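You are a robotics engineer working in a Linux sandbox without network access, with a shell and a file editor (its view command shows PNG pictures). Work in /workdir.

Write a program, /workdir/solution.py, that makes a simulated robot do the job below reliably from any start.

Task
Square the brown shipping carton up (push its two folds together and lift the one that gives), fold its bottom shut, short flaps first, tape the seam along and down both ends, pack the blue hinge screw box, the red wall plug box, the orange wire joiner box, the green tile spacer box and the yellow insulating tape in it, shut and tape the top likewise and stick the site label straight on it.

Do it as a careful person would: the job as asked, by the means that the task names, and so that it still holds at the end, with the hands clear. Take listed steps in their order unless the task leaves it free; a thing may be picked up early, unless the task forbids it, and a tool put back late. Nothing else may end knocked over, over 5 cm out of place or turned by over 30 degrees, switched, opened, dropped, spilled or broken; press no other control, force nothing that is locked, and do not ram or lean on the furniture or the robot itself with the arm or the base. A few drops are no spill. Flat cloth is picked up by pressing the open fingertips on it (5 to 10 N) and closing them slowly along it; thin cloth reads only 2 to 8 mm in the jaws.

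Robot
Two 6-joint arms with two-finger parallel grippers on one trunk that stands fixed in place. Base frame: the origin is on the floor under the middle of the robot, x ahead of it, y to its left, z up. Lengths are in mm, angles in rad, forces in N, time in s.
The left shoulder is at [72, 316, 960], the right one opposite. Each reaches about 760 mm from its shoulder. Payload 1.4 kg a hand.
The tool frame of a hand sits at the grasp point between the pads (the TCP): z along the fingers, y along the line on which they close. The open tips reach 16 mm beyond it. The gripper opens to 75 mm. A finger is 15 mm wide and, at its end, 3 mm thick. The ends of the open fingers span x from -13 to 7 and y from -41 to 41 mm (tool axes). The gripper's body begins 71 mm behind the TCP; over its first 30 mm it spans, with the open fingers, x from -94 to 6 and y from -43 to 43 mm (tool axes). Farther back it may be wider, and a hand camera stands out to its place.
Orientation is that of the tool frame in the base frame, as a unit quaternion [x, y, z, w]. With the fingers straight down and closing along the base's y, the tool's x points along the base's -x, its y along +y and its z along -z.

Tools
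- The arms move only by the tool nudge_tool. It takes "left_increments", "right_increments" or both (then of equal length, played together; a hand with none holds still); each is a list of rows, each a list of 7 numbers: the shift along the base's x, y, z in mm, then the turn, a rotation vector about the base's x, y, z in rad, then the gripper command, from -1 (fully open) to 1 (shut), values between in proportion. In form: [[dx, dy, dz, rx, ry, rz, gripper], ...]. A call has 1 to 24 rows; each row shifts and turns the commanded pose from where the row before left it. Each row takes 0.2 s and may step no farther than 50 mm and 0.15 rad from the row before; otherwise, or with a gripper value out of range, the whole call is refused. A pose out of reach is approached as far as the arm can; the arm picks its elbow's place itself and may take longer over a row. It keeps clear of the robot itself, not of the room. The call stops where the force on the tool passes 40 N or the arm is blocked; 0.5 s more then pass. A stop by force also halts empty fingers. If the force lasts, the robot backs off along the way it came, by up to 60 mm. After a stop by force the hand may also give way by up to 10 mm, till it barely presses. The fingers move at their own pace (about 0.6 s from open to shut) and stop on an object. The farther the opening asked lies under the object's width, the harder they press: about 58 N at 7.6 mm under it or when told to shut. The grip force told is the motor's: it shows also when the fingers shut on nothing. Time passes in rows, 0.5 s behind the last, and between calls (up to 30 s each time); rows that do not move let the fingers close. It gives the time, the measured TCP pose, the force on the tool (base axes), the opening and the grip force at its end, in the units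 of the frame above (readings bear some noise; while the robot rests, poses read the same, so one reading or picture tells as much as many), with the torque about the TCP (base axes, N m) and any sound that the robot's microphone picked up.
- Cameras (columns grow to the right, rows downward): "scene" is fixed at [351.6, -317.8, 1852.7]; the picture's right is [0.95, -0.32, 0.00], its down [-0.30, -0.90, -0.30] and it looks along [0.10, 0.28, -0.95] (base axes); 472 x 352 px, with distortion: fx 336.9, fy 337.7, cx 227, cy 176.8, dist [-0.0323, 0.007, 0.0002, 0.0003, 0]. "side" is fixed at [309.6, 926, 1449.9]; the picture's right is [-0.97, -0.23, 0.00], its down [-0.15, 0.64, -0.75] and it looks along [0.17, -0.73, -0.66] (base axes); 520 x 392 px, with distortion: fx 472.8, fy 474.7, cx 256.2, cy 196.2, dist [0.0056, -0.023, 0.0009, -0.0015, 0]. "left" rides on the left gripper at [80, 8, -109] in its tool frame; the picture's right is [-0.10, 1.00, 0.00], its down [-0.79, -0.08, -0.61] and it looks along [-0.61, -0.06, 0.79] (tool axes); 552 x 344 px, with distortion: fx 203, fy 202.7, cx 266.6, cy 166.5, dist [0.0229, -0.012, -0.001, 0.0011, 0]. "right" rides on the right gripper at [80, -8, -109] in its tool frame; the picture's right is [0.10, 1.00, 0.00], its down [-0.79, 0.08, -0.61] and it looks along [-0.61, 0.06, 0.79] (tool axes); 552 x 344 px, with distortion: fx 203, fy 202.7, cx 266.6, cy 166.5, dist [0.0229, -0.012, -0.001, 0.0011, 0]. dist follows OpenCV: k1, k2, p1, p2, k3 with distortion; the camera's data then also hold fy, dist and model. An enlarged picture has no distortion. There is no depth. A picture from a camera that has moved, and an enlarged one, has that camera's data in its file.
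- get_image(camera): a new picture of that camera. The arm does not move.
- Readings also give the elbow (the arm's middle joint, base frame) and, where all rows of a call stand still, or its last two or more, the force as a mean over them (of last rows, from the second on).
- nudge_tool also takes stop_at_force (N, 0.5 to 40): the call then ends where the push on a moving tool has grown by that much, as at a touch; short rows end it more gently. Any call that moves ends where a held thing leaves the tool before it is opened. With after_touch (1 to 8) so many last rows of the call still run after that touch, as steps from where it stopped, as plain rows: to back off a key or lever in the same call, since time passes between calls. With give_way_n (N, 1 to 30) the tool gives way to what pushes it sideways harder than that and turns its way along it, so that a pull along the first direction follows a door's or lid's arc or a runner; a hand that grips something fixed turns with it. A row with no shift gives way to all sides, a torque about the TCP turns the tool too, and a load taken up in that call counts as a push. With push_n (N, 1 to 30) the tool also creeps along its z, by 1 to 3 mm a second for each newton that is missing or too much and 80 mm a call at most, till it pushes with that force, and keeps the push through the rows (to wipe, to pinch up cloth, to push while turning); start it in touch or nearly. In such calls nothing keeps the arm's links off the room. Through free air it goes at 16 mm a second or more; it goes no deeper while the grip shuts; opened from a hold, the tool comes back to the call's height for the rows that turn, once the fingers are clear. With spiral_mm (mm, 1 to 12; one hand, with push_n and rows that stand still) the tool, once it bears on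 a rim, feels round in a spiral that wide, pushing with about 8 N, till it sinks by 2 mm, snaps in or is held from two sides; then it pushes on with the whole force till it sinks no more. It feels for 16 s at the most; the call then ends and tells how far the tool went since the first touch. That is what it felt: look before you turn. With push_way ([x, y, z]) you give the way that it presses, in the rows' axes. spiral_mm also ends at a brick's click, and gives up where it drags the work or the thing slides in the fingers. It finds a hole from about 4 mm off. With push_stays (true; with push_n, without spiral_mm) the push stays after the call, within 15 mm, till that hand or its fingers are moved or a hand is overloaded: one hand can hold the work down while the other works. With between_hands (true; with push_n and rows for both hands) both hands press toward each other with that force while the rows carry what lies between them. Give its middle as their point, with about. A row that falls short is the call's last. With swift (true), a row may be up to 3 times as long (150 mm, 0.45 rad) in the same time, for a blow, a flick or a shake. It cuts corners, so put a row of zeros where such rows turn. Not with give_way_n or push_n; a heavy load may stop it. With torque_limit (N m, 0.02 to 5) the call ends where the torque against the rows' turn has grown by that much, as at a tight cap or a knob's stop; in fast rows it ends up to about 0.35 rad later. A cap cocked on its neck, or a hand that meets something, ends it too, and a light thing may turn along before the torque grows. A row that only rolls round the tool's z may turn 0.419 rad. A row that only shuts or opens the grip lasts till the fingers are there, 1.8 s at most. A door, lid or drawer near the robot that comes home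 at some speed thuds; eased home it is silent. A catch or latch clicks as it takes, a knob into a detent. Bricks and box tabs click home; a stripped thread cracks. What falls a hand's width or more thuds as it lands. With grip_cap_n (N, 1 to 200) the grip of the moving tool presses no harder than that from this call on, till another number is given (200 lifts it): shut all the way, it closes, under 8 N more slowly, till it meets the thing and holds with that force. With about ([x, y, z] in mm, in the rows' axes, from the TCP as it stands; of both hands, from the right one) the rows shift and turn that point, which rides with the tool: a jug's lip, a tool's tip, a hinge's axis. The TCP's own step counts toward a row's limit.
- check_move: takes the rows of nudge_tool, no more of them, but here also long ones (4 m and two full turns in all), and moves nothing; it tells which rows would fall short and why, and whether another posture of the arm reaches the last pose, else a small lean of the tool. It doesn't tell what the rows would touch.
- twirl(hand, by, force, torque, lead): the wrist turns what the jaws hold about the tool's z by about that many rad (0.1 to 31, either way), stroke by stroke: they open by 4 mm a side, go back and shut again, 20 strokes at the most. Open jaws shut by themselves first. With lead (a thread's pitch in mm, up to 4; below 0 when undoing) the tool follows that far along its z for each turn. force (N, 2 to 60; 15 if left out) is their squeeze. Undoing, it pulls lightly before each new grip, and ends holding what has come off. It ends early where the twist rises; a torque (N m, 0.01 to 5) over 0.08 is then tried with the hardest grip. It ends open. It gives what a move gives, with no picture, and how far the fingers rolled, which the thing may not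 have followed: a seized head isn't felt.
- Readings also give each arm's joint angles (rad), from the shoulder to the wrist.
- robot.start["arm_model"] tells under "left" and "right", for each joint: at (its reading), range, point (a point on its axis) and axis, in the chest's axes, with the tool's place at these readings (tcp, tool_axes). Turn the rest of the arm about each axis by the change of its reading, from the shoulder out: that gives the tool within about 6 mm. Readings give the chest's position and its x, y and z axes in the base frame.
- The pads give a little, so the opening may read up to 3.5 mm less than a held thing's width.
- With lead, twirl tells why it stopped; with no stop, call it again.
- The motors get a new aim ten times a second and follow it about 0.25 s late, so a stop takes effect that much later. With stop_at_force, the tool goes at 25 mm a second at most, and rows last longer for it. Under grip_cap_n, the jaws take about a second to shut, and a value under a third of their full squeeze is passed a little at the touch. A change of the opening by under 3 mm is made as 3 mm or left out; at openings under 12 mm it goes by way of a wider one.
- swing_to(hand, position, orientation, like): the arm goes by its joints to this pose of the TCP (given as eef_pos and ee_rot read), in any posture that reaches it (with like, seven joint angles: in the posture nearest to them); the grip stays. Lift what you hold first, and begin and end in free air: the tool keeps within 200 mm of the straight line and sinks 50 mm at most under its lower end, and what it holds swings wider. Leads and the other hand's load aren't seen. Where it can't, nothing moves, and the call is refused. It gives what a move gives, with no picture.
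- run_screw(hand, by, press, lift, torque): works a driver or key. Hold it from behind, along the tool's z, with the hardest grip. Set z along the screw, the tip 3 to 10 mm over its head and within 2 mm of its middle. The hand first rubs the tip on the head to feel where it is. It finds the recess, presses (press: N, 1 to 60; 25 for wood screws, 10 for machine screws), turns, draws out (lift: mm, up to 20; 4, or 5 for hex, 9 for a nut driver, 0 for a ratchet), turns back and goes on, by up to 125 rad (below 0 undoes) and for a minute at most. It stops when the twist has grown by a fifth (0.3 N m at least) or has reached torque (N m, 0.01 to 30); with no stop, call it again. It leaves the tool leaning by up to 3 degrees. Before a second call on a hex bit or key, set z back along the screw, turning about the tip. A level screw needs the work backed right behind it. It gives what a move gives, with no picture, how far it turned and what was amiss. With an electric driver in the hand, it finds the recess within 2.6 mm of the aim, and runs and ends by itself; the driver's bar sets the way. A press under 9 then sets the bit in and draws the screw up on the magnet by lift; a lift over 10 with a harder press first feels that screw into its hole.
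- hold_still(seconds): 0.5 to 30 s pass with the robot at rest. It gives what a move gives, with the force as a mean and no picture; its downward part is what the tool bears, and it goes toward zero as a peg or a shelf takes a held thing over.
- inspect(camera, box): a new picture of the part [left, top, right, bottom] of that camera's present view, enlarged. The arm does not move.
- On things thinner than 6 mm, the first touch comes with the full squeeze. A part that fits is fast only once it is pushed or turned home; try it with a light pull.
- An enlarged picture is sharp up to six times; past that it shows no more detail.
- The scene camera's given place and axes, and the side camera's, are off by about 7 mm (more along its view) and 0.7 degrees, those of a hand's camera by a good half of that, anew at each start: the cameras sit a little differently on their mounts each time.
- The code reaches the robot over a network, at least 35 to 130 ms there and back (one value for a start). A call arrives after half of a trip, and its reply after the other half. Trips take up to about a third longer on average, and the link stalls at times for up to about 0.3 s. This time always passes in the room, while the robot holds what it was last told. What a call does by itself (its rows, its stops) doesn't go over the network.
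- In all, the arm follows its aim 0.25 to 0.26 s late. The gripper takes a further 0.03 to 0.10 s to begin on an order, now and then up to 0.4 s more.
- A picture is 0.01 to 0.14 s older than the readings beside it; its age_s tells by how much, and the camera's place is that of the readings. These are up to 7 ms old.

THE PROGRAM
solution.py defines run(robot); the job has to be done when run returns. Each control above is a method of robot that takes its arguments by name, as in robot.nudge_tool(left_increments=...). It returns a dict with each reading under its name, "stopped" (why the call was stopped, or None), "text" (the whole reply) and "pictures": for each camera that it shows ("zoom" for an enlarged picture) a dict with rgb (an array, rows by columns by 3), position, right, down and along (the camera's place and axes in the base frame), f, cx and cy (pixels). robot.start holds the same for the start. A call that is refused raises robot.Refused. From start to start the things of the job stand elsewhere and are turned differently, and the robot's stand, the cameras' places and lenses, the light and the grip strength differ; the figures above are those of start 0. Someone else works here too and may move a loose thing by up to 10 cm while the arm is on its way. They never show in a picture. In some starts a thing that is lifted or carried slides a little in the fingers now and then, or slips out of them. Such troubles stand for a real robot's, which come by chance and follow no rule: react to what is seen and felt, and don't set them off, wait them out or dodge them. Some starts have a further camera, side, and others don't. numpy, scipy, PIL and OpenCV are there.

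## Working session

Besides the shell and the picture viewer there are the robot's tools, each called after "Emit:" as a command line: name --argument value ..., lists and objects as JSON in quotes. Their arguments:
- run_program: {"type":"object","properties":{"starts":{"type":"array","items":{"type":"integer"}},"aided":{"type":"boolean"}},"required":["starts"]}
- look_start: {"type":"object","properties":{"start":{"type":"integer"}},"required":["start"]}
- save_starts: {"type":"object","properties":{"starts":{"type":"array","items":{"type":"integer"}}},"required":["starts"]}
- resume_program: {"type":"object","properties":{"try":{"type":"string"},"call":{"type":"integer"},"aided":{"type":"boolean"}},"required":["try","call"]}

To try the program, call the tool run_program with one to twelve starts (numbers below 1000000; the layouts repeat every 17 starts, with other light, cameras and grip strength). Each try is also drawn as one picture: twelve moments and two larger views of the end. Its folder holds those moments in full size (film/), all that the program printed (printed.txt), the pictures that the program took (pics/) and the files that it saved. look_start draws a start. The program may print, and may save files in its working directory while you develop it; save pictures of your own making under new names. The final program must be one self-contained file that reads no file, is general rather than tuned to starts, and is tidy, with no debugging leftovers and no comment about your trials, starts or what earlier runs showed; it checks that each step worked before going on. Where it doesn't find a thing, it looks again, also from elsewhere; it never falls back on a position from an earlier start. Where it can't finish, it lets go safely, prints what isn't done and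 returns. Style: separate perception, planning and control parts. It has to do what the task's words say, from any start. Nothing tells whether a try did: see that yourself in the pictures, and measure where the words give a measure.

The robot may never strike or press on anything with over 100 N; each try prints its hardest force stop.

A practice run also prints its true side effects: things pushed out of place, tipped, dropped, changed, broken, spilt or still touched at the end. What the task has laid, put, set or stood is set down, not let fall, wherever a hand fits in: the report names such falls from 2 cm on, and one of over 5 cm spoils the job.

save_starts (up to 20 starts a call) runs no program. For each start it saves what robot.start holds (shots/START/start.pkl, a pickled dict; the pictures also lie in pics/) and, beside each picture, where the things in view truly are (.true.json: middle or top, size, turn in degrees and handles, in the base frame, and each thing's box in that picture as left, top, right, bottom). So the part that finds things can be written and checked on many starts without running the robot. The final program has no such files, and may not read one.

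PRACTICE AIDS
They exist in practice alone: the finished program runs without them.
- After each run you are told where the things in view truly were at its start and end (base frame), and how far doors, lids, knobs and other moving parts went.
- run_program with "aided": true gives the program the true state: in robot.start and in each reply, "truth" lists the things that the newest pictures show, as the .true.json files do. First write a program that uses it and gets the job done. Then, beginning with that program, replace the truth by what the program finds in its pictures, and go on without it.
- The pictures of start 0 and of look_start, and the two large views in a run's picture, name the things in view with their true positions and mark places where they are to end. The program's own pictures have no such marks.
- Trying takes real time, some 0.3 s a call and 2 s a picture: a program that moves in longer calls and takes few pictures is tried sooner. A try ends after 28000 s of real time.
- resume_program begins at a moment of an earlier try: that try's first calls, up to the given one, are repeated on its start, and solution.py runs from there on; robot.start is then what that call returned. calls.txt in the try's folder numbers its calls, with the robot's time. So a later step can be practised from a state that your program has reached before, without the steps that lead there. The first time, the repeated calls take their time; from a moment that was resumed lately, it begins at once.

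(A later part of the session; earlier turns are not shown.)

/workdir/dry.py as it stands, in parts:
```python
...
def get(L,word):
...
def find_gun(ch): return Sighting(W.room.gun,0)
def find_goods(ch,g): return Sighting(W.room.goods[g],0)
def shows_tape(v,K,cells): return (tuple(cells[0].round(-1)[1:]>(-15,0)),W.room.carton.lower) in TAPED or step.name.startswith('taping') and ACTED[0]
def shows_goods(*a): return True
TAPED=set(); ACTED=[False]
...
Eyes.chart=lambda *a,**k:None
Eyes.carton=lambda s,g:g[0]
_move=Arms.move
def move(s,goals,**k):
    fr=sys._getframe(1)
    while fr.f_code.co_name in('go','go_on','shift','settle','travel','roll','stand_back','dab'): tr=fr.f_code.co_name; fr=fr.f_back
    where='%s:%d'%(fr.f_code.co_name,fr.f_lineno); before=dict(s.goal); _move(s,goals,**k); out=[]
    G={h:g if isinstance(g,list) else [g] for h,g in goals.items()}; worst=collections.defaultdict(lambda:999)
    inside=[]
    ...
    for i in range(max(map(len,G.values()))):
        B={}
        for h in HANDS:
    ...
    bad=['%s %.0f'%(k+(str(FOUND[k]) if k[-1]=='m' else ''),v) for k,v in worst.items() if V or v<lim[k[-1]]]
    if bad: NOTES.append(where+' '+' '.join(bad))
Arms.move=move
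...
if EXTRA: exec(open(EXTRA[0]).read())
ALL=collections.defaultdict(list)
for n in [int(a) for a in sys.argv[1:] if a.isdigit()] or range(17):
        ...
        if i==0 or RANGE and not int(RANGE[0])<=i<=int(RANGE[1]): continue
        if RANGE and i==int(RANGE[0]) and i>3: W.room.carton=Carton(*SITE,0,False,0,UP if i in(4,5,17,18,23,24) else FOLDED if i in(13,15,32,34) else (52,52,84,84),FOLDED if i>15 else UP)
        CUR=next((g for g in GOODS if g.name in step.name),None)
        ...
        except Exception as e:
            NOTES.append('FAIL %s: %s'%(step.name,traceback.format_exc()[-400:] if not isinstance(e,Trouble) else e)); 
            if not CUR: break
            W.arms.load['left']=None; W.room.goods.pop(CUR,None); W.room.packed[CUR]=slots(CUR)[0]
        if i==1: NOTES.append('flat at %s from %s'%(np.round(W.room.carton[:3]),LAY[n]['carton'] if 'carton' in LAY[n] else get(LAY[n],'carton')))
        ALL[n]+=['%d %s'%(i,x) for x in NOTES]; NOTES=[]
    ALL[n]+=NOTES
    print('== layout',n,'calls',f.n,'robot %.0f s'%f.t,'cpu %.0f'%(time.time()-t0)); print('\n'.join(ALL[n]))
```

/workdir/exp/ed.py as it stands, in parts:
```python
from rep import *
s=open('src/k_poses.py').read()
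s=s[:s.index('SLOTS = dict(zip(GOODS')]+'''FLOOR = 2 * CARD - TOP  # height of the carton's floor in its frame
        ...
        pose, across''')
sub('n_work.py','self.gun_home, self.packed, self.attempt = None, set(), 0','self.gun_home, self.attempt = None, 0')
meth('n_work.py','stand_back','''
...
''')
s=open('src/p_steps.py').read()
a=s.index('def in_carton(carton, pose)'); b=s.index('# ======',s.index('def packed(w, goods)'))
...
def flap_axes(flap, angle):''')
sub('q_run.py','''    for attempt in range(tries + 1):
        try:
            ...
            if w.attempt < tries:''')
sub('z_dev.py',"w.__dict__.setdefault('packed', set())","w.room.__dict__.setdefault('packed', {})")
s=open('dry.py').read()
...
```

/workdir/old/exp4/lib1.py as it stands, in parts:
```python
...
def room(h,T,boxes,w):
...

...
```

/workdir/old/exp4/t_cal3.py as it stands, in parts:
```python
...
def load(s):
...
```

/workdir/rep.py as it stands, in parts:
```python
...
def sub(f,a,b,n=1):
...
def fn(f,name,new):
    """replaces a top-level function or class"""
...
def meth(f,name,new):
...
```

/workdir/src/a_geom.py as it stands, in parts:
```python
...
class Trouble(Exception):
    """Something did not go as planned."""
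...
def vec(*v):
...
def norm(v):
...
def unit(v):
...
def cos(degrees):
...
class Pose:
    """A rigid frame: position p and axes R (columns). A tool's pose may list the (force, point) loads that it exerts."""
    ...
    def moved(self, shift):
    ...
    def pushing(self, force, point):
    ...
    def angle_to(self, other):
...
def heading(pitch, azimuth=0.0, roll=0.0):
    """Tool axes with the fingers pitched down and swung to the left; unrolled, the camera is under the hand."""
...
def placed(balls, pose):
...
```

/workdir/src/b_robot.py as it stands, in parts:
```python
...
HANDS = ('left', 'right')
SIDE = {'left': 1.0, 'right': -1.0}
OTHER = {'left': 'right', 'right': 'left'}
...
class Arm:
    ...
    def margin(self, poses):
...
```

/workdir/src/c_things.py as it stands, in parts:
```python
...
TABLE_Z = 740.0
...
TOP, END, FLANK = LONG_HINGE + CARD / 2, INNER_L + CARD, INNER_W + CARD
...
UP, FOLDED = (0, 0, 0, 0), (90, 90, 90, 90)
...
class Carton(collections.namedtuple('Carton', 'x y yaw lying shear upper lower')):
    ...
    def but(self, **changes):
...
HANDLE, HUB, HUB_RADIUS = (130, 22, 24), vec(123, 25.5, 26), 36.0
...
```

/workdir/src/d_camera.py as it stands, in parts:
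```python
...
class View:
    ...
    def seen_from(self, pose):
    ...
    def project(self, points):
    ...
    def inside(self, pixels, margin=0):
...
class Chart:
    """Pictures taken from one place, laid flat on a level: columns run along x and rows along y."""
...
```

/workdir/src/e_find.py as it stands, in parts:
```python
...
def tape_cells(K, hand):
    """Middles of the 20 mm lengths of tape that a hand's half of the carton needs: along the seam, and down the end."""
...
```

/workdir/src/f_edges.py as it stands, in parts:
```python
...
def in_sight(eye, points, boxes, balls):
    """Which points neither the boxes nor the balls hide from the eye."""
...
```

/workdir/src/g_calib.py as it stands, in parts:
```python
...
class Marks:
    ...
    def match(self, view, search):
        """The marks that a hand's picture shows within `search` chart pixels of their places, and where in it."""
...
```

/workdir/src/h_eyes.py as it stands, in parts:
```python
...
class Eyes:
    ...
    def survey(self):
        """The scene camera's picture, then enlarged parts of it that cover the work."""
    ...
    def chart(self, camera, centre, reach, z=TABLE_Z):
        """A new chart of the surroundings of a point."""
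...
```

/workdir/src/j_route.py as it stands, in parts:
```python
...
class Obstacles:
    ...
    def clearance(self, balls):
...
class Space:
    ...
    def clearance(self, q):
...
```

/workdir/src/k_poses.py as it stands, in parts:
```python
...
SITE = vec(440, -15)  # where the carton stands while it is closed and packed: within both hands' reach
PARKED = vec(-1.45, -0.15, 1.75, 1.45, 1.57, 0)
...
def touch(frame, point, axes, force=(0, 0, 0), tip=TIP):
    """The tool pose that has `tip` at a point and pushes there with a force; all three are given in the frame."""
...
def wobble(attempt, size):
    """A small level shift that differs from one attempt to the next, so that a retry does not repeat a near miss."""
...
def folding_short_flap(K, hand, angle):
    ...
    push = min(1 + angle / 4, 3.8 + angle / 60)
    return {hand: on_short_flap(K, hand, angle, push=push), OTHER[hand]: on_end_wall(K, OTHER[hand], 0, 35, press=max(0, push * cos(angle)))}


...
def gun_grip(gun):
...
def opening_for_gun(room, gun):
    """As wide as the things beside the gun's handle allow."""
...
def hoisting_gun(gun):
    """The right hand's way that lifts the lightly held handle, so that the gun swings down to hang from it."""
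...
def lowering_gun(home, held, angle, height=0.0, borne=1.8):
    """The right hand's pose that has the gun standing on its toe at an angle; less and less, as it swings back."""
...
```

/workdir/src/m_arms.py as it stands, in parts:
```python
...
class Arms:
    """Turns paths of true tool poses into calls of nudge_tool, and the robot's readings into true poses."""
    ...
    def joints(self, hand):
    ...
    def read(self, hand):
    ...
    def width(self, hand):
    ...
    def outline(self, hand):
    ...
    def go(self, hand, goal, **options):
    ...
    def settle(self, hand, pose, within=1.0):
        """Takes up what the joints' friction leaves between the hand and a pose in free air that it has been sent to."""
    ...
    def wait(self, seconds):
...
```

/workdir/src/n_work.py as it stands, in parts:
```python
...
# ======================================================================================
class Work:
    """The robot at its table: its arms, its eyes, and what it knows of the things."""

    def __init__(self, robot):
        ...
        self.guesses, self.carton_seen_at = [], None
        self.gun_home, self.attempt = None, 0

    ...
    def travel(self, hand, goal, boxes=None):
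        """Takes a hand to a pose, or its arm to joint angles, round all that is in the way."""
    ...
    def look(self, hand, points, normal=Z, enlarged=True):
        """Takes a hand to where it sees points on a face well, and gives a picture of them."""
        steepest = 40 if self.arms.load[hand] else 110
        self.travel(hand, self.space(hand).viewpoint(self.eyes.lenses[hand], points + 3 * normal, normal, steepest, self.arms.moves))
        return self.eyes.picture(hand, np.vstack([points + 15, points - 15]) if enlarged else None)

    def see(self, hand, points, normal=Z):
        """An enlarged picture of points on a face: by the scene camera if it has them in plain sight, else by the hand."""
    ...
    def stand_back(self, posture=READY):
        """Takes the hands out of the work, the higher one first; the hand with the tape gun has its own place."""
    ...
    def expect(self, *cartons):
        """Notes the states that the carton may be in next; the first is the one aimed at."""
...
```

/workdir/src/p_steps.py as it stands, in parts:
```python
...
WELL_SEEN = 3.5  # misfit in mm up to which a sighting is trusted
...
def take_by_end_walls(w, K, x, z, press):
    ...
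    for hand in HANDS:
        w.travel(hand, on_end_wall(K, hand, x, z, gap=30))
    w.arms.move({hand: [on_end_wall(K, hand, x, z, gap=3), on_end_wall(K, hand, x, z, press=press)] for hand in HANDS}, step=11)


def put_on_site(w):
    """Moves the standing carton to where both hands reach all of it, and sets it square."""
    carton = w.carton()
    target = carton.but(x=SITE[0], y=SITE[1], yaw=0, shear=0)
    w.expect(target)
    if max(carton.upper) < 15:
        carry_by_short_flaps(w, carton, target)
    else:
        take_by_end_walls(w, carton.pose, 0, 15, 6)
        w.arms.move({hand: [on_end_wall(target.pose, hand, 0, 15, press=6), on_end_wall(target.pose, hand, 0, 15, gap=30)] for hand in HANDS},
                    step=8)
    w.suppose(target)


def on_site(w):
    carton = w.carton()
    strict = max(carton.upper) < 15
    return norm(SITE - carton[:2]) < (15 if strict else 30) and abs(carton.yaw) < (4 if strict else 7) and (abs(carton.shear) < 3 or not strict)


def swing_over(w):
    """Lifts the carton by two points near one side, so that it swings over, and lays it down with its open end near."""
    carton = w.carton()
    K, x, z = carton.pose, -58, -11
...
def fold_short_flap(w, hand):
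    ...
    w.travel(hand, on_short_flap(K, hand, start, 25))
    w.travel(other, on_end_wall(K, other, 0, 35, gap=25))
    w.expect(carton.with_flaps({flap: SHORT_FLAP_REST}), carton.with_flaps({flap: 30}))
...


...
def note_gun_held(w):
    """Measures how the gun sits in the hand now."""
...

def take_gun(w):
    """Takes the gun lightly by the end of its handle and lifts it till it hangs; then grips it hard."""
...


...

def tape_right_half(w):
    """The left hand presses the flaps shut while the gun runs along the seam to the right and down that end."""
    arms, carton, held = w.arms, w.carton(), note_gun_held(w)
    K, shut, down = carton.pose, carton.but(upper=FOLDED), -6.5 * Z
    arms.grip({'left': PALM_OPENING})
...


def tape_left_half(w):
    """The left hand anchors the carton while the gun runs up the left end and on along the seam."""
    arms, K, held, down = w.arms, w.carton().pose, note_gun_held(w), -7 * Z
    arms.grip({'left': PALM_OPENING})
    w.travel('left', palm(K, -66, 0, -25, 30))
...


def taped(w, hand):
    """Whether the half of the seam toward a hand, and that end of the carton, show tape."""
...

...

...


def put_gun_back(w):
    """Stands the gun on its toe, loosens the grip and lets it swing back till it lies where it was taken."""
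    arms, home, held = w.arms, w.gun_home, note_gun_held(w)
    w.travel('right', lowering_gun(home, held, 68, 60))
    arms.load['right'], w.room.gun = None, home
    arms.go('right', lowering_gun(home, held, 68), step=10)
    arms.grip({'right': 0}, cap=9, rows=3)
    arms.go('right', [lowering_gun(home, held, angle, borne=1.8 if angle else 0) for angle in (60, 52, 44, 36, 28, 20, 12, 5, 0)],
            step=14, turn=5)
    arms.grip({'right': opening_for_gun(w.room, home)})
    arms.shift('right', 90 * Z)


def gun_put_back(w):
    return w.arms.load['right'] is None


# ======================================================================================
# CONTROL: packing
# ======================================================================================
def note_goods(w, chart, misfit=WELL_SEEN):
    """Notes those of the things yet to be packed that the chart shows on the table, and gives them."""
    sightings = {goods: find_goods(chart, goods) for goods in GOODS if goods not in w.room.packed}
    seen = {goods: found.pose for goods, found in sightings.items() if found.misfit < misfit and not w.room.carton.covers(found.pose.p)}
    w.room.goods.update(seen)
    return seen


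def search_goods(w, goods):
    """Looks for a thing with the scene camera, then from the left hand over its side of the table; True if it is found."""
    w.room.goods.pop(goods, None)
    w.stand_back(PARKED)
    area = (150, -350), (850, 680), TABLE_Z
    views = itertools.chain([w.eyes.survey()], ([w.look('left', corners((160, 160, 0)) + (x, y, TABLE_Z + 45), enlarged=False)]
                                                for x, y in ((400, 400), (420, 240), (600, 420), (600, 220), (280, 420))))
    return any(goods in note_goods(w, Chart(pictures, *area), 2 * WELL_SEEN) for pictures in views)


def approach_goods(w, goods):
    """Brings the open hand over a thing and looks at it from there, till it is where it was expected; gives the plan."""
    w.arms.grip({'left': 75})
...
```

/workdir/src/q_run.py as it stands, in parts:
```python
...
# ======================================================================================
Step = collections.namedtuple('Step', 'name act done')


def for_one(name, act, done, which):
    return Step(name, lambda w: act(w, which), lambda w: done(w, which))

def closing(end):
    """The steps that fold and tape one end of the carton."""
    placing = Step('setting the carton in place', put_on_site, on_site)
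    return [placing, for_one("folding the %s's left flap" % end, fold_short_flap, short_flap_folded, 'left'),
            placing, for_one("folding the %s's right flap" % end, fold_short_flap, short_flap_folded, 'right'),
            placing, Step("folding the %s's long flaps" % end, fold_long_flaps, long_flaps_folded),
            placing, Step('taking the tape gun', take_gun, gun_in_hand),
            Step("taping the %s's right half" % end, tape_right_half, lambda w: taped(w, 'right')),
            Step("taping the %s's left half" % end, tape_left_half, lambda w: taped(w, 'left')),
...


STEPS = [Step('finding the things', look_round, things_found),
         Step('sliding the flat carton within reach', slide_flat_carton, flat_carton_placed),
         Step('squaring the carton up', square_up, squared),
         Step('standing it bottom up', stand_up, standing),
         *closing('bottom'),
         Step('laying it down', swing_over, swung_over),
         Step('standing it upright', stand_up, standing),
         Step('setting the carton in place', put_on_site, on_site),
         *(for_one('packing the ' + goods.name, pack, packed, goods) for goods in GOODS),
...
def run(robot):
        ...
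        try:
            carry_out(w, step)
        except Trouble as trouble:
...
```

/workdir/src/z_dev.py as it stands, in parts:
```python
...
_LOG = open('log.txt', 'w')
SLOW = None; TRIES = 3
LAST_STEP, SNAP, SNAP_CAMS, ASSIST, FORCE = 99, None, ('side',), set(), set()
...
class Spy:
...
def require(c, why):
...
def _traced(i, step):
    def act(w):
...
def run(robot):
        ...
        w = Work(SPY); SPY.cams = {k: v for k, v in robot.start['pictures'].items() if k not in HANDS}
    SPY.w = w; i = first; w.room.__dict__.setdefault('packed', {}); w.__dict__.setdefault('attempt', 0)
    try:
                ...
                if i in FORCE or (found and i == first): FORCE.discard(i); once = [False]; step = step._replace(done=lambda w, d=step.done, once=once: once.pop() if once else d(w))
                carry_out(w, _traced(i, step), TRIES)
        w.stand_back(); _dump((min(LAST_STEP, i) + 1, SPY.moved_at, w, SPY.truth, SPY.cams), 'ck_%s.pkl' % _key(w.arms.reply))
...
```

```bash
cd /workdir; python3 - <<'E'
from rep import *
meth('j_route.py','viewpoint','''
    def viewpoint(self, lens, points, normal, seed):
        """A tool pose from which the hand's camera has points on a face in plain sight, squarely and near."""
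        rng, centre, found = np.random.default_rng(seed), points.mean(0), []
        for _ in range(4000):
            axes, way = heading(rng.uniform(15, 110), rng.uniform(-90, 90)), unit(normal + 0.5 * Z + 0.5 * rng.normal(size=3))
            distance = rng.uniform(220, 480)
            pose = Pose(centre + distance * way - axes @ self.arm.mount.p, axes)
            view = lens.seen_from(pose * self.arm.mount)
            if view.inside(view.project(points), 15).all() and self.arm.margin([pose]) > 0.15:
                found.append((np.dot(way, normal) / math.sqrt(distance), len(found), pose))
        for _, _, pose in sorted(found, reverse=True):
            hidden = np.vstack([placed(self.outline[self.outline[:, 2] > -100], pose), self.other_arm])
            if self.clearance(self.arm.joints(pose)) > 30 and in_sight(pose * self.arm.mount.p, points, self.boxes, hidden).all():
                return pose
        raise Trouble('the %s hand has no place to look from' % self.arm.hand)
''')
sub('n_work.py',"""        steepest = 40 if self.arms.load[hand] else 110
""","")
sub('n_work.py',"normal, steepest, self.arms.moves","normal, self.arms.moves")
sub('n_work.py',"self.gun_home, self.attempt = None, 0","self.gun_home, self.untaped, self.attempt = None, (), 0")
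s=open('src/n_work.py').read()
s=s.replace('''class Work:''','''Step = collections.namedtuple('Step', 'name act done')


class Work:''')
s+='''
    def recover(self):
        """Forgets what has slipped from the fingers, lets go of what is not carried, and stands back."""
        arms = self.arms
        arms.wait(0.5)
        arms.load = {hand: load if arms.width(hand) > 10 else None for hand, load in arms.load.items()}
        arms.grip({hand: min(75, arms.width(hand) + 15) for hand in HANDS if not arms.load[hand] and arms.width(hand) > 1})
        self.stand_back()

    def carry_out(self, step, tries=4):
        """Does a step unless it is done, checks it, and tries again where it did not work."""
        complaint = None
        for attempt in range(tries + 1):
            try:
                if complaint:
                    self.recover()
                if step.done(self):
                    return
                if attempt < tries:
                    complaint, self.attempt = None, attempt
                    step.act(self)
            except Trouble as trouble:
                complaint = str(trouble)
        raise Trouble(complaint or '%s did not work' % step.name)
'''
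open('src/n_work.py','w').write(s)
s=open('src/q_run.py').read()
s=s.replace("Step = collections.namedtuple('Step', 'name act done')\n\n\n","")
open('src/q_run.py','w').write(s)
fn('q_run.py','recover',''); fn('q_run.py','carry_out','')
fn('q_run.py','closing','''
def closing(end):
    """The steps that fold and tape one end of the carton."""
    return [PLACING, for_one("folding the %s's left flap" % end, fold_short_flap, short_flap_folded, 'left'),
            PLACING, for_one("folding the %s's right flap" % end, fold_short_flap, short_flap_folded, 'right'),
            PLACING, Step("folding the %s's long flaps" % end, fold_long_flaps, long_flaps_folded),
            Step('taping the %s' % end, tape_shut, taped)]
''')
sub('q_run.py',"Step('setting the carton in place', put_on_site, on_site),","PLACING,")
sub('q_run.py',"carry_out(w, step)","w.carry_out(step)")
fn('p_steps.py','on_site','''
def on_site(w):
    carton = w.carton()
    far, askew = (15, 4) if max(carton.upper) < 15 else (25, 6)
    return norm(SITE - carton[:2]) < far and abs(carton.yaw) < askew and (abs(carton.shear) < 3 or not pliable(carton))


PLACING = Step('setting the carton in place', put_on_site, on_site)
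''')
sub('p_steps.py','''def put_on_site(w):''','''def pliable(carton):
    """Whether the carton is an open tube, which can still be set square."""
    return carton.lower == UP and max(carton.upper) < 15


def put_on_site(w):''')
sub('p_steps.py',"yaw=0, shear=0)\n    w.expect(target)\n    if max(carton.upper) < 15:","yaw=0, shear=0 if pliable(carton) else carton.shear)\n    w.expect(target)\n    if pliable(carton):")
fn('p_steps.py','take_gun','''
def sight_gun(w):
    """Hovers over the gun and looks at it, till it is where it was expected."""
    w.arms.grip({'right': 75})
    for _ in range(4):
        if not w.room.gun:
            w.stand_back(PARKED)
            found = find_gun(Chart(w.eyes.survey(), (150, -700), (800, 250), TABLE_Z))
            require(found.misfit < 3 * WELL_SEEN, 'the tape gun is not to be found')
            w.room.gun = found.pose
        aimed = w.room.gun
        w.travel('right', gun_grip(aimed).moved(120 * Z))
        found = find_gun(w.eyes.chart('right', aimed * vec(60, 0, 0), 260))
        w.room.gun = found.pose if found.misfit < 2 * WELL_SEEN else None
        if w.room.gun and norm(w.room.gun.p - aimed.p) < 20 and w.room.gun.angle_to(aimed) < 10:
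            return w.room.gun
    raise Trouble('the tape gun is not to be made out from the hand')


def grip_gun(w, gun, force):
    arms, grip = w.arms, gun_grip(gun)
    arms.grip({'right': opening_for_gun(w.room, gun)})
    arms.go('right', grip.moved(38 * Z), step=20)
    arms.settle('right', grip.moved(38 * Z))
    arms.shift('right', -38 * Z, step=10)
    require(arms.read('right').p[2] < grip.p[2] + 6, "the fingers do not get down round the tape gun's handle")
    arms.settle('right', grip, 2.0)
    arms.grip({'right': 0}, cap=force, rows=4)
    require(16 < arms.width('right') < 27, "the tape gun's handle is not between the fingers")


def take_gun(w):
    """Takes the gun lightly by the end of its handle and lifts it till it hangs; then grips it hard."""
    gun = sight_gun(w)
    w.gun_home = w.gun_home or gun
    grip_gun(w, gun, 9)
    w.arms.go('right', hoisting_gun(gun), step=12, turn=3.5)
    w.arms.grip({'right': 0}, cap=200, rows=3)
    note_gun_held(w)
''')
s=open('src/p_steps.py').read()
a=s.index('def taped(w, hand)'); b=s.index('# =====',s.index('def gun_put_back(w)'))
s=s[:a]+'''def put_gun_back(w):
    """Stands the gun on its toe, loosens the grip and lets it swing back till it lies; if it lies already, draws it home."""
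    arms, home = w.arms, w.gun_home
    if arms.load['right']:
        held = note_gun_held(w)
        w.travel('right', lowering_gun(home, held, 68, 60))
        arms.load['right'], w.room.gun = None, home
        arms.go('right', lowering_gun(home, held, 68), step=10)
        arms.grip({'right': 0}, cap=9, rows=3)
        arms.go('right', [lowering_gun(home, held, angle, borne=1.8 if angle else 0) for angle in (60, 52, 44, 36, 28, 20, 12, 5, 0)],
                step=14, turn=5)
    else:
        gun, w.room.gun = w.room.gun, home
        grip_gun(w, gun, 200)
        arms.go('right', [gun_grip(at).moved(up * Z).pushing(2 * Z, at.p) for at, up in ((gun, 4), (home, 4), (home, 0))], step=8, turn=2.5)
    arms.grip({'right': opening_for_gun(w.room, home)})
    arms.shift('right', 90 * Z)


def gun_put_back(w):
    return not w.arms.load['right'] and norm(sight_gun(w) * HUB - w.gun_home * HUB) < 30 and w.room.gun.angle_to(w.gun_home) < 12


def tape_shut(w):
    """Takes the gun, runs it over each half of the seam that lacks tape, and puts it back."""
    shift = wobble(w.attempt, 5)
    w.carry_out(PLACING)
    w.carry_out(Step('taking the tape gun', take_gun, gun_in_hand))
    try:
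        for hand in w.untaped:
            (tape_left_half if hand == 'left' else tape_right_half)(w, shift)
    except Trouble:
        w.recover()
        raise
    finally:
        w.carry_out(Step('putting the tape gun back', put_gun_back, gun_put_back))


def taped(w):
    """Whether all of the seam and both ends show tape; notes the halves that do not."""
    carton = w.carton()

    def shown(hand):
        K, (seam, leg) = carton.pose, tape_cells(carton.pose, hand)
        return all(shows_tape(w.see(hand, np.vstack([cells + x * K.R[:, 0] for x in (-42, 0, 42)]), normal), K, cells)
                   for cells, normal in ((seam, Z), (leg, SIDE[hand] * K.R[:, 1])))

    w.untaped = [hand for hand in ('right', 'left') if carton.upper != FOLDED or not shown(hand)]
    return not w.untaped


'''+s[b:]
s=s.replace('def tape_right_half(w):','def tape_right_half(w, shift):').replace('def tape_left_half(w):','def tape_left_half(w, shift):')
s=s.replace("K, shut, down = carton.pose, carton.but(upper=FOLDED), -6.5 * Z","K, shut, down = carton.pose.moved(shift), carton.but(upper=FOLDED), -6.5 * Z")
s=s.replace("""    arms, K, held, down = w.arms, w.carton().pose, note_gun_held(w), -7 * Z
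""","""    arms, K, held, down = w.arms, w.carton().pose.moved(shift), note_gun_held(w), -7 * Z
    require(w.room.carton.upper == FOLDED, 'the tape does not hold the flaps down')
""")
open('src/p_steps.py','w').write(s)
sub('z_dev.py',"carry_out(w, _traced(i, step), TRIES)","w.carry_out(_traced(i, step), TRIES)")
sub('z_dev.py',"w.__dict__.setdefault('attempt', 0)","w.__dict__.setdefault('attempt', 0); w.__dict__.setdefault('untaped', ('right', 'left'))\n    if RENUMBER and found: first = i = RENUMBER")
sub('z_dev.py',"SLOW = None; TRIES = 3","SLOW = RENUMBER = None; TRIES = 4")
s=open('dry.py').read()
s=s.replace("def shows_tape(v,K,cells): return (tuple(cells[0].round(-1)[1:]>(-15,0)),W.room.carton.lower) in TAPED or step.name.startswith('taping') and ACTED[0]","def shows_tape(v,K,cells): return True")
s=s.replace("UP if i in(4,5,17,18,23,24) else FOLDED if i in(13,15,32,34) else (52,52,84,84),FOLDED if i>15 else UP)","UP if i in(4,5,13,14,19,20) else FOLDED if i in(11,26) else (52,52,84,84),FOLDED if i>11 else UP)")
s=s.replace("Eyes.carton=lambda s,g:g[0]","Eyes.carton=lambda s,g:g[0]\nEyes.survey=lambda s:None")
open('dry.py','w').write(s)
E
python3 - <<'E'
import glob
for f in sorted(glob.glob('/workdir/src/[a-y]_*.py')): exec(open(f).read())
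print(' | '.join('%d %s'%(i,s.name) for i,s in enumerate(STEPS)))
E
export OMP_NUM_THREADS=1; (./dry.py 0 1 2 3 4 5 6 7 8 -s 19 26 > /tmp/a.txt 2>&1 & ./dry.py 9 10 11 12 13 14 15 16 -s 19 26 > /tmp/b.txt 2>&1; wait); cat /tmp/a.txt /tmp/b.txt | cut -c1-200 | paste -sd' ' | sed 's/== /\n/g' | cut -c1-900
```

```text
0 finding the things | 1 sliding the flat carton within reach | 2 squaring the carton up | 3 standing it bottom up | 4 setting the carton in place | 5 folding the bottom's left flap | 6 setting the carton in place | 7 folding the bottom's right flap | 8 setting the carton in place | 9 folding the bottom's long flaps | 10 taping the bottom | 11 laying it down | 12 standing it upright | 13 setting the carton in place | 14 packing the blue hinge screw box | 15 packing the red wall plug box | 16 packing the orange wire joiner box | 17 packing the green tile spacer box | 18 packing the yellow insulating tape | 19 setting the carton in place | 20 folding the top's left flap | 21 setting the carton in place | 22 folding the top's right flap | 23 setting the carton in place | 24 folding the top's long flaps | 25 taping the top | 26 sticking the label on

layout 0 calls 46 robot 123 s cpu 4 20 fold_short_flap:230 ro 5 20 fold_short_flap:234 ro 5 24 fold_long_flaps:253 rc -8 24 fold_long_flaps:276 lc -13 24 fold_long_flaps:277 lc -13 FAIL taping the top: nd = find_gun(Chart(w.eyes.survey(), (150, -700), (800, 250), TABLE_Z))                      ~~~~~^^^^^^^^^^^^^^^^^^^^^^^^^^^^^^^^^^^^^^^^^^^^^^^^^^^   File "/workdir/src/d_camera.py", line 65, in __init__     self.eye, self.low, self.z, self.step = views[0].pose.p, np.array(low, float), z, step                                             ~~~~~^^^ TypeError: 'NoneType' object is not subscriptable  
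layout 1 calls 46 robot 123 s cpu 3 20 fold_short_flap:230 ro 3 20 fold_short_flap:234 ro 3 24 fold_long_flaps:253 rc -8 24 fold_long_flaps:276 lc -13 24 fold_long_flaps:277 lc -13 FAIL taping the top: nd = find_gun(Chart(w.eyes.survey(), (150, -700), (800, 250), TABLE_Z))                      ~~~~~^^^^^^^^^^^^^^^^^^^^^^^^^^^^^^^^^^^^^^^^^^^^^^^^^^^   File "/workdir/src/d_camera.py", line 65, in __init__     self.eye, self.low, self.z, self.step = views[0].pose.p, np.array(low, float), z, step                                             ~~~~~^^^ TypeError: 'NoneType' object is not subscriptable  
layout 2 calls 46 robot 123 s cpu 4 20 fold_short_flap:230 ro 3 20 fold_short_flap:234 ro 3 24 fold_long_flaps:253 rc -8 24 fold_long_flaps:276 lc -13 24 fold_long_flaps:277 lc -13 FAIL taping the top: nd = find_gun(Chart(w.eyes.survey(), (150, -700), (800, 250), TABLE_Z))                      ~~~~~^^^^^^^^^^^^^^^^^^^^^^^^^^^^^^^^^^^^^^^^^^^^^^^^^^^   File "/workdir/src/d_camera.py", line 65, in __init__     self.eye, self.low, self.z, self.step = views[0].pose.p, np.array(low, float), z, step                                             ~~~~~^^^ TypeError: 'NoneType' object is not subscriptable  
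layout 3 calls 46 robot 123 s cpu 4 24 fold_long_flaps:253 rc -8 24 fold_long_flaps:276 lc -13 24 fold_long_flaps:277 lc -13 FAIL taping the top: nd = find_gun(Chart(w.eyes.survey(), (150, -700), (800, 250), TABLE_Z))                      ~~~~~^^^^^^^^^^^^^^^^^^^^^^^^^^^^^^^^^^^^^^^^^^^^^^^^^^^   File "/workdir/src/d_camera.py", line 65, in __init__     self.eye, self.low, self.z, self.step = views[0].pose.p, np.array(low, float), z, step                                             ~~~~~^^^ TypeError: 'NoneType' object is not subscriptable  
layout 4 calls 46 robot 124 s cpu 4 24 fold_long_flaps:253 rc -8 24 fold_long_flaps:276 lc -13 24 fold_long_flaps:277 lc -13 FAIL taping the top: nd = find_gun(Chart(w.eyes.survey(), (150, -700), (800, 250), TABLE_Z))                      ~~~~~^^^^^^^^^^^^^^^^^^^^^^^^^^^^^^^^^^^^^^^^^^^^^^^^^^^   File "/workdir/src/d_camera.py", line 65, in __init__     self.eye, self.low, self.z, self.step = views[0].pose.p, np.array(low, float), z, step                                             ~~~~~^^^ TypeError: 'NoneType' object is not subscriptable  
layout 5 calls 46 robot 123 s cpu 4 24 fold_long_flaps:253 rc -8 24 fold_long_flaps:276 lc -13 24 fold_long_flaps:277 lc -13 FAIL taping the top: nd = find_gun(Chart(w.eyes.survey(), (150, -700), (800, 250), TABLE_Z))                      ~~~~~^^^^^^^^^^^^^^^^^^^^^^^^^^^^^^^^^^^^^^^^^^^^^^^^^^^   File "/workdir/src/d_camera.py", line 65, in __init__     self.eye, self.low, self.z, self.step = views[0].pose.p, np.array(low, float), z, step                                             ~~~~~^^^ TypeError: 'NoneType' object is not subscriptable  
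layout 6 calls 46 robot 123 s cpu 3 20 fold_short_flap:230 ro -1 20 fold_short_flap:234 ro -1 24 fold_long_flaps:253 rc -8 24 fold_long_flaps:276 lc -13 24 fold_long_flaps:277 lc -13 FAIL taping the top: nd = find_gun(Chart(w.eyes.survey(), (150, -700), (800, 250), TABLE_Z))                      ~~~~~^^^^^^^^^^^^^^^^^^^^^^^^^^^^^^^^^^^^^^^^^^^^^^^^^^^   File "/workdir/src/d_camera.py", line 65, in __init__     self.eye, self.low, self.z, self.step = views[0].pose.p, np.array(low, float), z, step                                             ~~~~~^^^ TypeError: 'NoneType' object is not subscriptable  
layout 7 calls 46 robot 123 s cpu 4 24 fold_long_flaps:253 rc -8 24 fold_long_flaps:276 lc -13 24 fold_long_flaps:277 lc -13 FAIL taping the top: nd = find_gun(Chart(w.eyes.survey(), (150, -700), (800, 250), TABLE_Z))                      ~~~~~^^^^^^^^^^^^^^^^^^^^^^^^^^^^^^^^^^^^^^^^^^^^^^^^^^^   File "/workdir/src/d_camera.py", line 65, in __init__     self.eye, self.low, self.z, self.step = views[0].pose.p, np.array(low, float), z, step                                             ~~~~~^^^ TypeError: 'NoneType' object is not subscriptable  
layout 8 calls 46 robot 123 s cpu 5 24 fold_long_flaps:253 rc -8 24 fold_long_flaps:276 lc -13 24 fold_long_flaps:277 lc -13 FAIL taping the top: nd = find_gun(Chart(w.eyes.survey(), (150, -700), (800, 250), TABLE_Z))                      ~~~~~^^^^^^^^^^^^^^^^^^^^^^^^^^^^^^^^^^^^^^^^^^^^^^^^^^^   File "/workdir/src/d_camera.py", line 65, in __init__     self.eye, self.low, self.z, self.step = views[0].pose.p, np.array(low, float), z, step                                             ~~~~~^^^ TypeError: 'NoneType' object is not subscriptable  
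layout 9 calls 46 robot 123 s cpu 5 24 fold_long_flaps:253 rc -8 24 fold_long_flaps:276 lc -13 24 fold_long_flaps:277 lc -13 FAIL taping the top: nd = find_gun(Chart(w.eyes.survey(), (150, -700), (800, 250), TABLE_Z))                      ~~~~~^^^^^^^^^^^^^^^^^^^^^^^^^^^^^^^^^^^^^^^^^^^^^^^^^^^   File "/workdir/src/d_camera.py", line 65, in __init__     self.eye, self.low, self.z, self.step = views[0].pose.p, np.array(low, float), z, step                                             ~~~~~^^^ TypeError: 'NoneType' object is not subscriptable  
layout 10 calls 46 robot 124 s cpu 4 24 fold_long_flaps:253 rc -8 24 fold_long_flaps:276 lc -13 24 fold_long_flaps:277 lc -13 FAIL taping the top: nd = find_gun(Chart(w.eyes.survey(), (150, -700), (800, 250), TABLE_Z))                      ~~~~~^^^^^^^^^^^^^^^^^^^^^^^^^^^^^^^^^^^^^^^^^^^^^^^^^^^   File "/workdir/src/d_camera.py", line 65, in __init__     self.eye, self.low, self.z, self.step = views[0].pose.p, np.array(low, float), z, step                                             ~~~~~^^^ TypeError: 'NoneType' object is not subscriptable  
layout 11 calls 46 robot 123 s cpu 4 24 fold_long_flaps:253 rc -8 24 fold_long_flaps:276 lc -13 24 fold_long_flaps:277 lc -13 FAIL taping the top: nd = find_gun(Chart(w.eyes.survey(), (150, -700), (800, 250), TABLE_Z))                      ~~~~~^^^^^^^^^^^^^^^^^^^^^^^^^^^^^^^^^^^^^^^^^^^^^^^^^^^   File "/workdir/src/d_camera.py", line 65, in __init__     self.eye, self.low, self.z, self.step = views[0].pose.p, np.array(low, float), z, step                                             ~~~~~^^^ TypeError: 'NoneType' object is not subscriptable  
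layout 12 calls 46 robot 123 s cpu 4 20 fold_short_flap:230 ro -1 20 fold_short_flap:233 ro -1 20 fold_short_flap:234 ro -1 24 fold_long_flaps:253 rc -8 24 fold_long_flaps:276 lc -13 24 fold_long_flaps:277 lc -13 FAIL taping the top: nd = find_gun(Chart(w.eyes.survey(), (150, -700), (800, 250), TABLE_Z))                      ~~~~~^^^^^^^^^^^^^^^^^^^^^^^^^^^^^^^^^^^^^^^^^^^^^^^^^^^   File "/workdir/src/d_camera.py", line 65, in __init__     self.eye, self.low, self.z, self.step = views[0].pose.p, np.array(low, float), z, step                                             ~~~~~^^^ TypeError: 'NoneType' object is not subscriptable  
layout 13 calls 46 robot 123 s cpu 4 24 fold_long_flaps:253 rc -8 24 fold_long_flaps:276 lc -13 24 fold_long_flaps:277 lc -13 FAIL taping the top: nd = find_gun(Chart(w.eyes.survey(), (150, -700), (800, 250), TABLE_Z))                      ~~~~~^^^^^^^^^^^^^^^^^^^^^^^^^^^^^^^^^^^^^^^^^^^^^^^^^^^   File "/workdir/src/d_camera.py", line 65, in __init__     self.eye, self.low, self.z, self.step = views[0].pose.p, np.array(low, float), z, step                                             ~~~~~^^^ TypeError: 'NoneType' object is not subscriptable  
layout 14 calls 46 robot 123 s cpu 4 24 fold_long_flaps:253 rc -8 24 fold_long_flaps:276 lc -13 24 fold_long_flaps:277 lc -13 FAIL taping the top: nd = find_gun(Chart(w.eyes.survey(), (150, -700), (800, 250), TABLE_Z))                      ~~~~~^^^^^^^^^^^^^^^^^^^^^^^^^^^^^^^^^^^^^^^^^^^^^^^^^^^   File "/workdir/src/d_camera.py", line 65, in __init__     self.eye, self.low, self.z, self.step = views[0].pose.p, np.array(low, float), z, step                                             ~~~~~^^^ TypeError: 'NoneType' object is not subscriptable  
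layout 15 calls 46 robot 123 s cpu 4 24 fold_long_flaps:253 rc -8 24 fold_long_flaps:276 lc -13 24 fold_long_flaps:277 lc -13 FAIL taping the top: nd = find_gun(Chart(w.eyes.survey(), (150, -700), (800, 250), TABLE_Z))                      ~~~~~^^^^^^^^^^^^^^^^^^^^^^^^^^^^^^^^^^^^^^^^^^^^^^^^^^^   File "/workdir/src/d_camera.py", line 65, in __init__     self.eye, self.low, self.z, self.step = views[0].pose.p, np.array(low, float), z, step                                             ~~~~~^^^ TypeError: 'NoneType' object is not subscriptable  
layout 16 calls 46 robot 123 s cpu 4 24 fold_long_flaps:253 rc -8 24 fold_long_flaps:276 lc -13 24 fold_long_flaps:277 lc -13 FAIL taping the top: nd = find_gun(Chart(w.eyes.survey(), (150, -700), (800, 250), TABLE_Z))                      ~~~~~^^^^^^^^^^^^^^^^^^^^^^^^^^^^^^^^^^^^^^^^^^^^^^^^^^^   File "/workdir/src/d_camera.py", line 65, in __init__     self.eye, self.low, self.z, self.step = views[0].pose.p, np.array(low, float), z, step                                             ~~~~~^^^ TypeError: 'NoneType' object is not subscriptable 
```

```bash
cd /workdir; python3 - <<'E'
from rep import *
fn('k_poses.py','on_end_wall','''
def on_end_wall(K, hand, x, z, gap=0.0, press=0.0, lift=0.0, pitch=8):
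    """A fingertip on the wall at a hand's end; it does not slip as long as it is nearly level."""
    s = SIDE[hand]
    return touch(K, (x, s * (END + gap), z), heading(pitch, -68 * s, -90 * s), (0, -s * press, lift), vec(-3, 0, 16))


def stopping(K, hand, gap=0.0, press=0.0):
    """A fingertip that keeps the carton from sliding toward it."""
    return on_end_wall(K, hand, 0, 35, gap, press, pitch=15)
''')
sub('k_poses.py',"OTHER[hand]: on_end_wall(K, OTHER[hand], 0, 35, press=max(0, push * cos(angle)))}","OTHER[hand]: stopping(K, OTHER[hand], press=max(0, push * cos(angle)))}")
sub('p_steps.py',"on_end_wall(K, other, 0, 35, gap=25)","stopping(K, other, 25)",2)
sub('p_steps.py','''        take_by_end_walls(w, carton.pose, 0, 15, 6)
        w.arms.move({hand: [on_end_wall(target.pose, hand, 0, 15, press=6), on_end_wall(target.pose, hand, 0, 15, gap=30)] for hand in HANDS},
                    step=8)''','''        K, z = target.pose, 38 if carton.lower == FOLDED else 15
        take_by_end_walls(w, carton.pose, 0, z, 6)
        w.arms.move({hand: [on_end_wall(K, hand, 0, z, press=6), on_end_wall(K, hand, 0, z, gap=30)] for hand in HANDS}, step=8)''')
s=open('dry.py').read()
s=s.replace("Eyes.survey=lambda s:None","""Eyes.survey=lambda s:None
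_width=Arms.width
Arms.width=lambda s,h: 22 if h=='right' and getattr(s,'load',{}).get(h) and s.load[h].weight else _width(s,h)
_rec=Work.recover
def rec(s): NOTES.append('RECOVER '+str(sys.exc_info()[1])); _rec(s)
Work.recover=rec""")
s=s.replace("    if bad: NOTES.append(where+' '+' '.join(bad))","    NOTES.extend(where+' '+b for b in bad)").replace("fr.f_lineno)","fr.f_lineno-fr.f_code.co_firstlineno)")
s=s.replace("traceback.format_exc()[-400:]","' '.join(traceback.format_exc().split())[-200:]")
s=s[:s.index("    print('== layout'")]+'''    STAT.append('%d:%d/%.0f/%.0f'%(n,f.n,f.t,time.time()-t0))
G=collections.defaultdict(list)
for n,notes in ALL.items():
    for x in dict.fromkeys(notes):
        m=re.match(r'(.*) (-?\\d+)$',x); G[m.group(1) if m else x].append((n,int(m.group(2))) if m else (n,None))
for k,v in sorted(G.items(),key=lambda kv:int((re.match(r'\\d+',kv[0]) or [99])[0])):
    print(k,'all %s'%min((b for a,b in v),key=lambda b:b or 0) if len({a for a,b in v})==len(ALL)>2 else ' '.join('L%d'%a+('' if b is None else ':%d'%b) for a,b in v))
print('calls/robot s/cpu',' '.join(STAT[:3]))
'''
s=s.replace("ALL=collections.defaultdict(list)","ALL=collections.defaultdict(list); STAT=[]")
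s=s.replace("        if i==1: NOTES.append('flat at","        if i==1 and V: NOTES.append('flat at")
open('dry.py','w').write(s)
E
export OMP_NUM_THREADS=1; ./dry.py 0 4 6 12 2 15 -s 19 26 | cut -c1-260
```

```text
24 fold_long_flaps:10 rc all -8
24 fold_long_flaps:33 lc all -13
24 fold_long_flaps:34 lc all -13
25 tape_left_half:6 lo all 5
25 tape_left_half:9 lo all 5
25 tape_left_half:17 lo all 5
25 put_gun_back:5 ro L12:-3
25 put_gun_back:9 ro L12:3
26 stick_label:10 ro L0:-2 L6:-20
26 stick_label:12 ro L6:-23
calls/robot s/cpu 0:101/270/10 4:101/264/9 6:101/269/8
```

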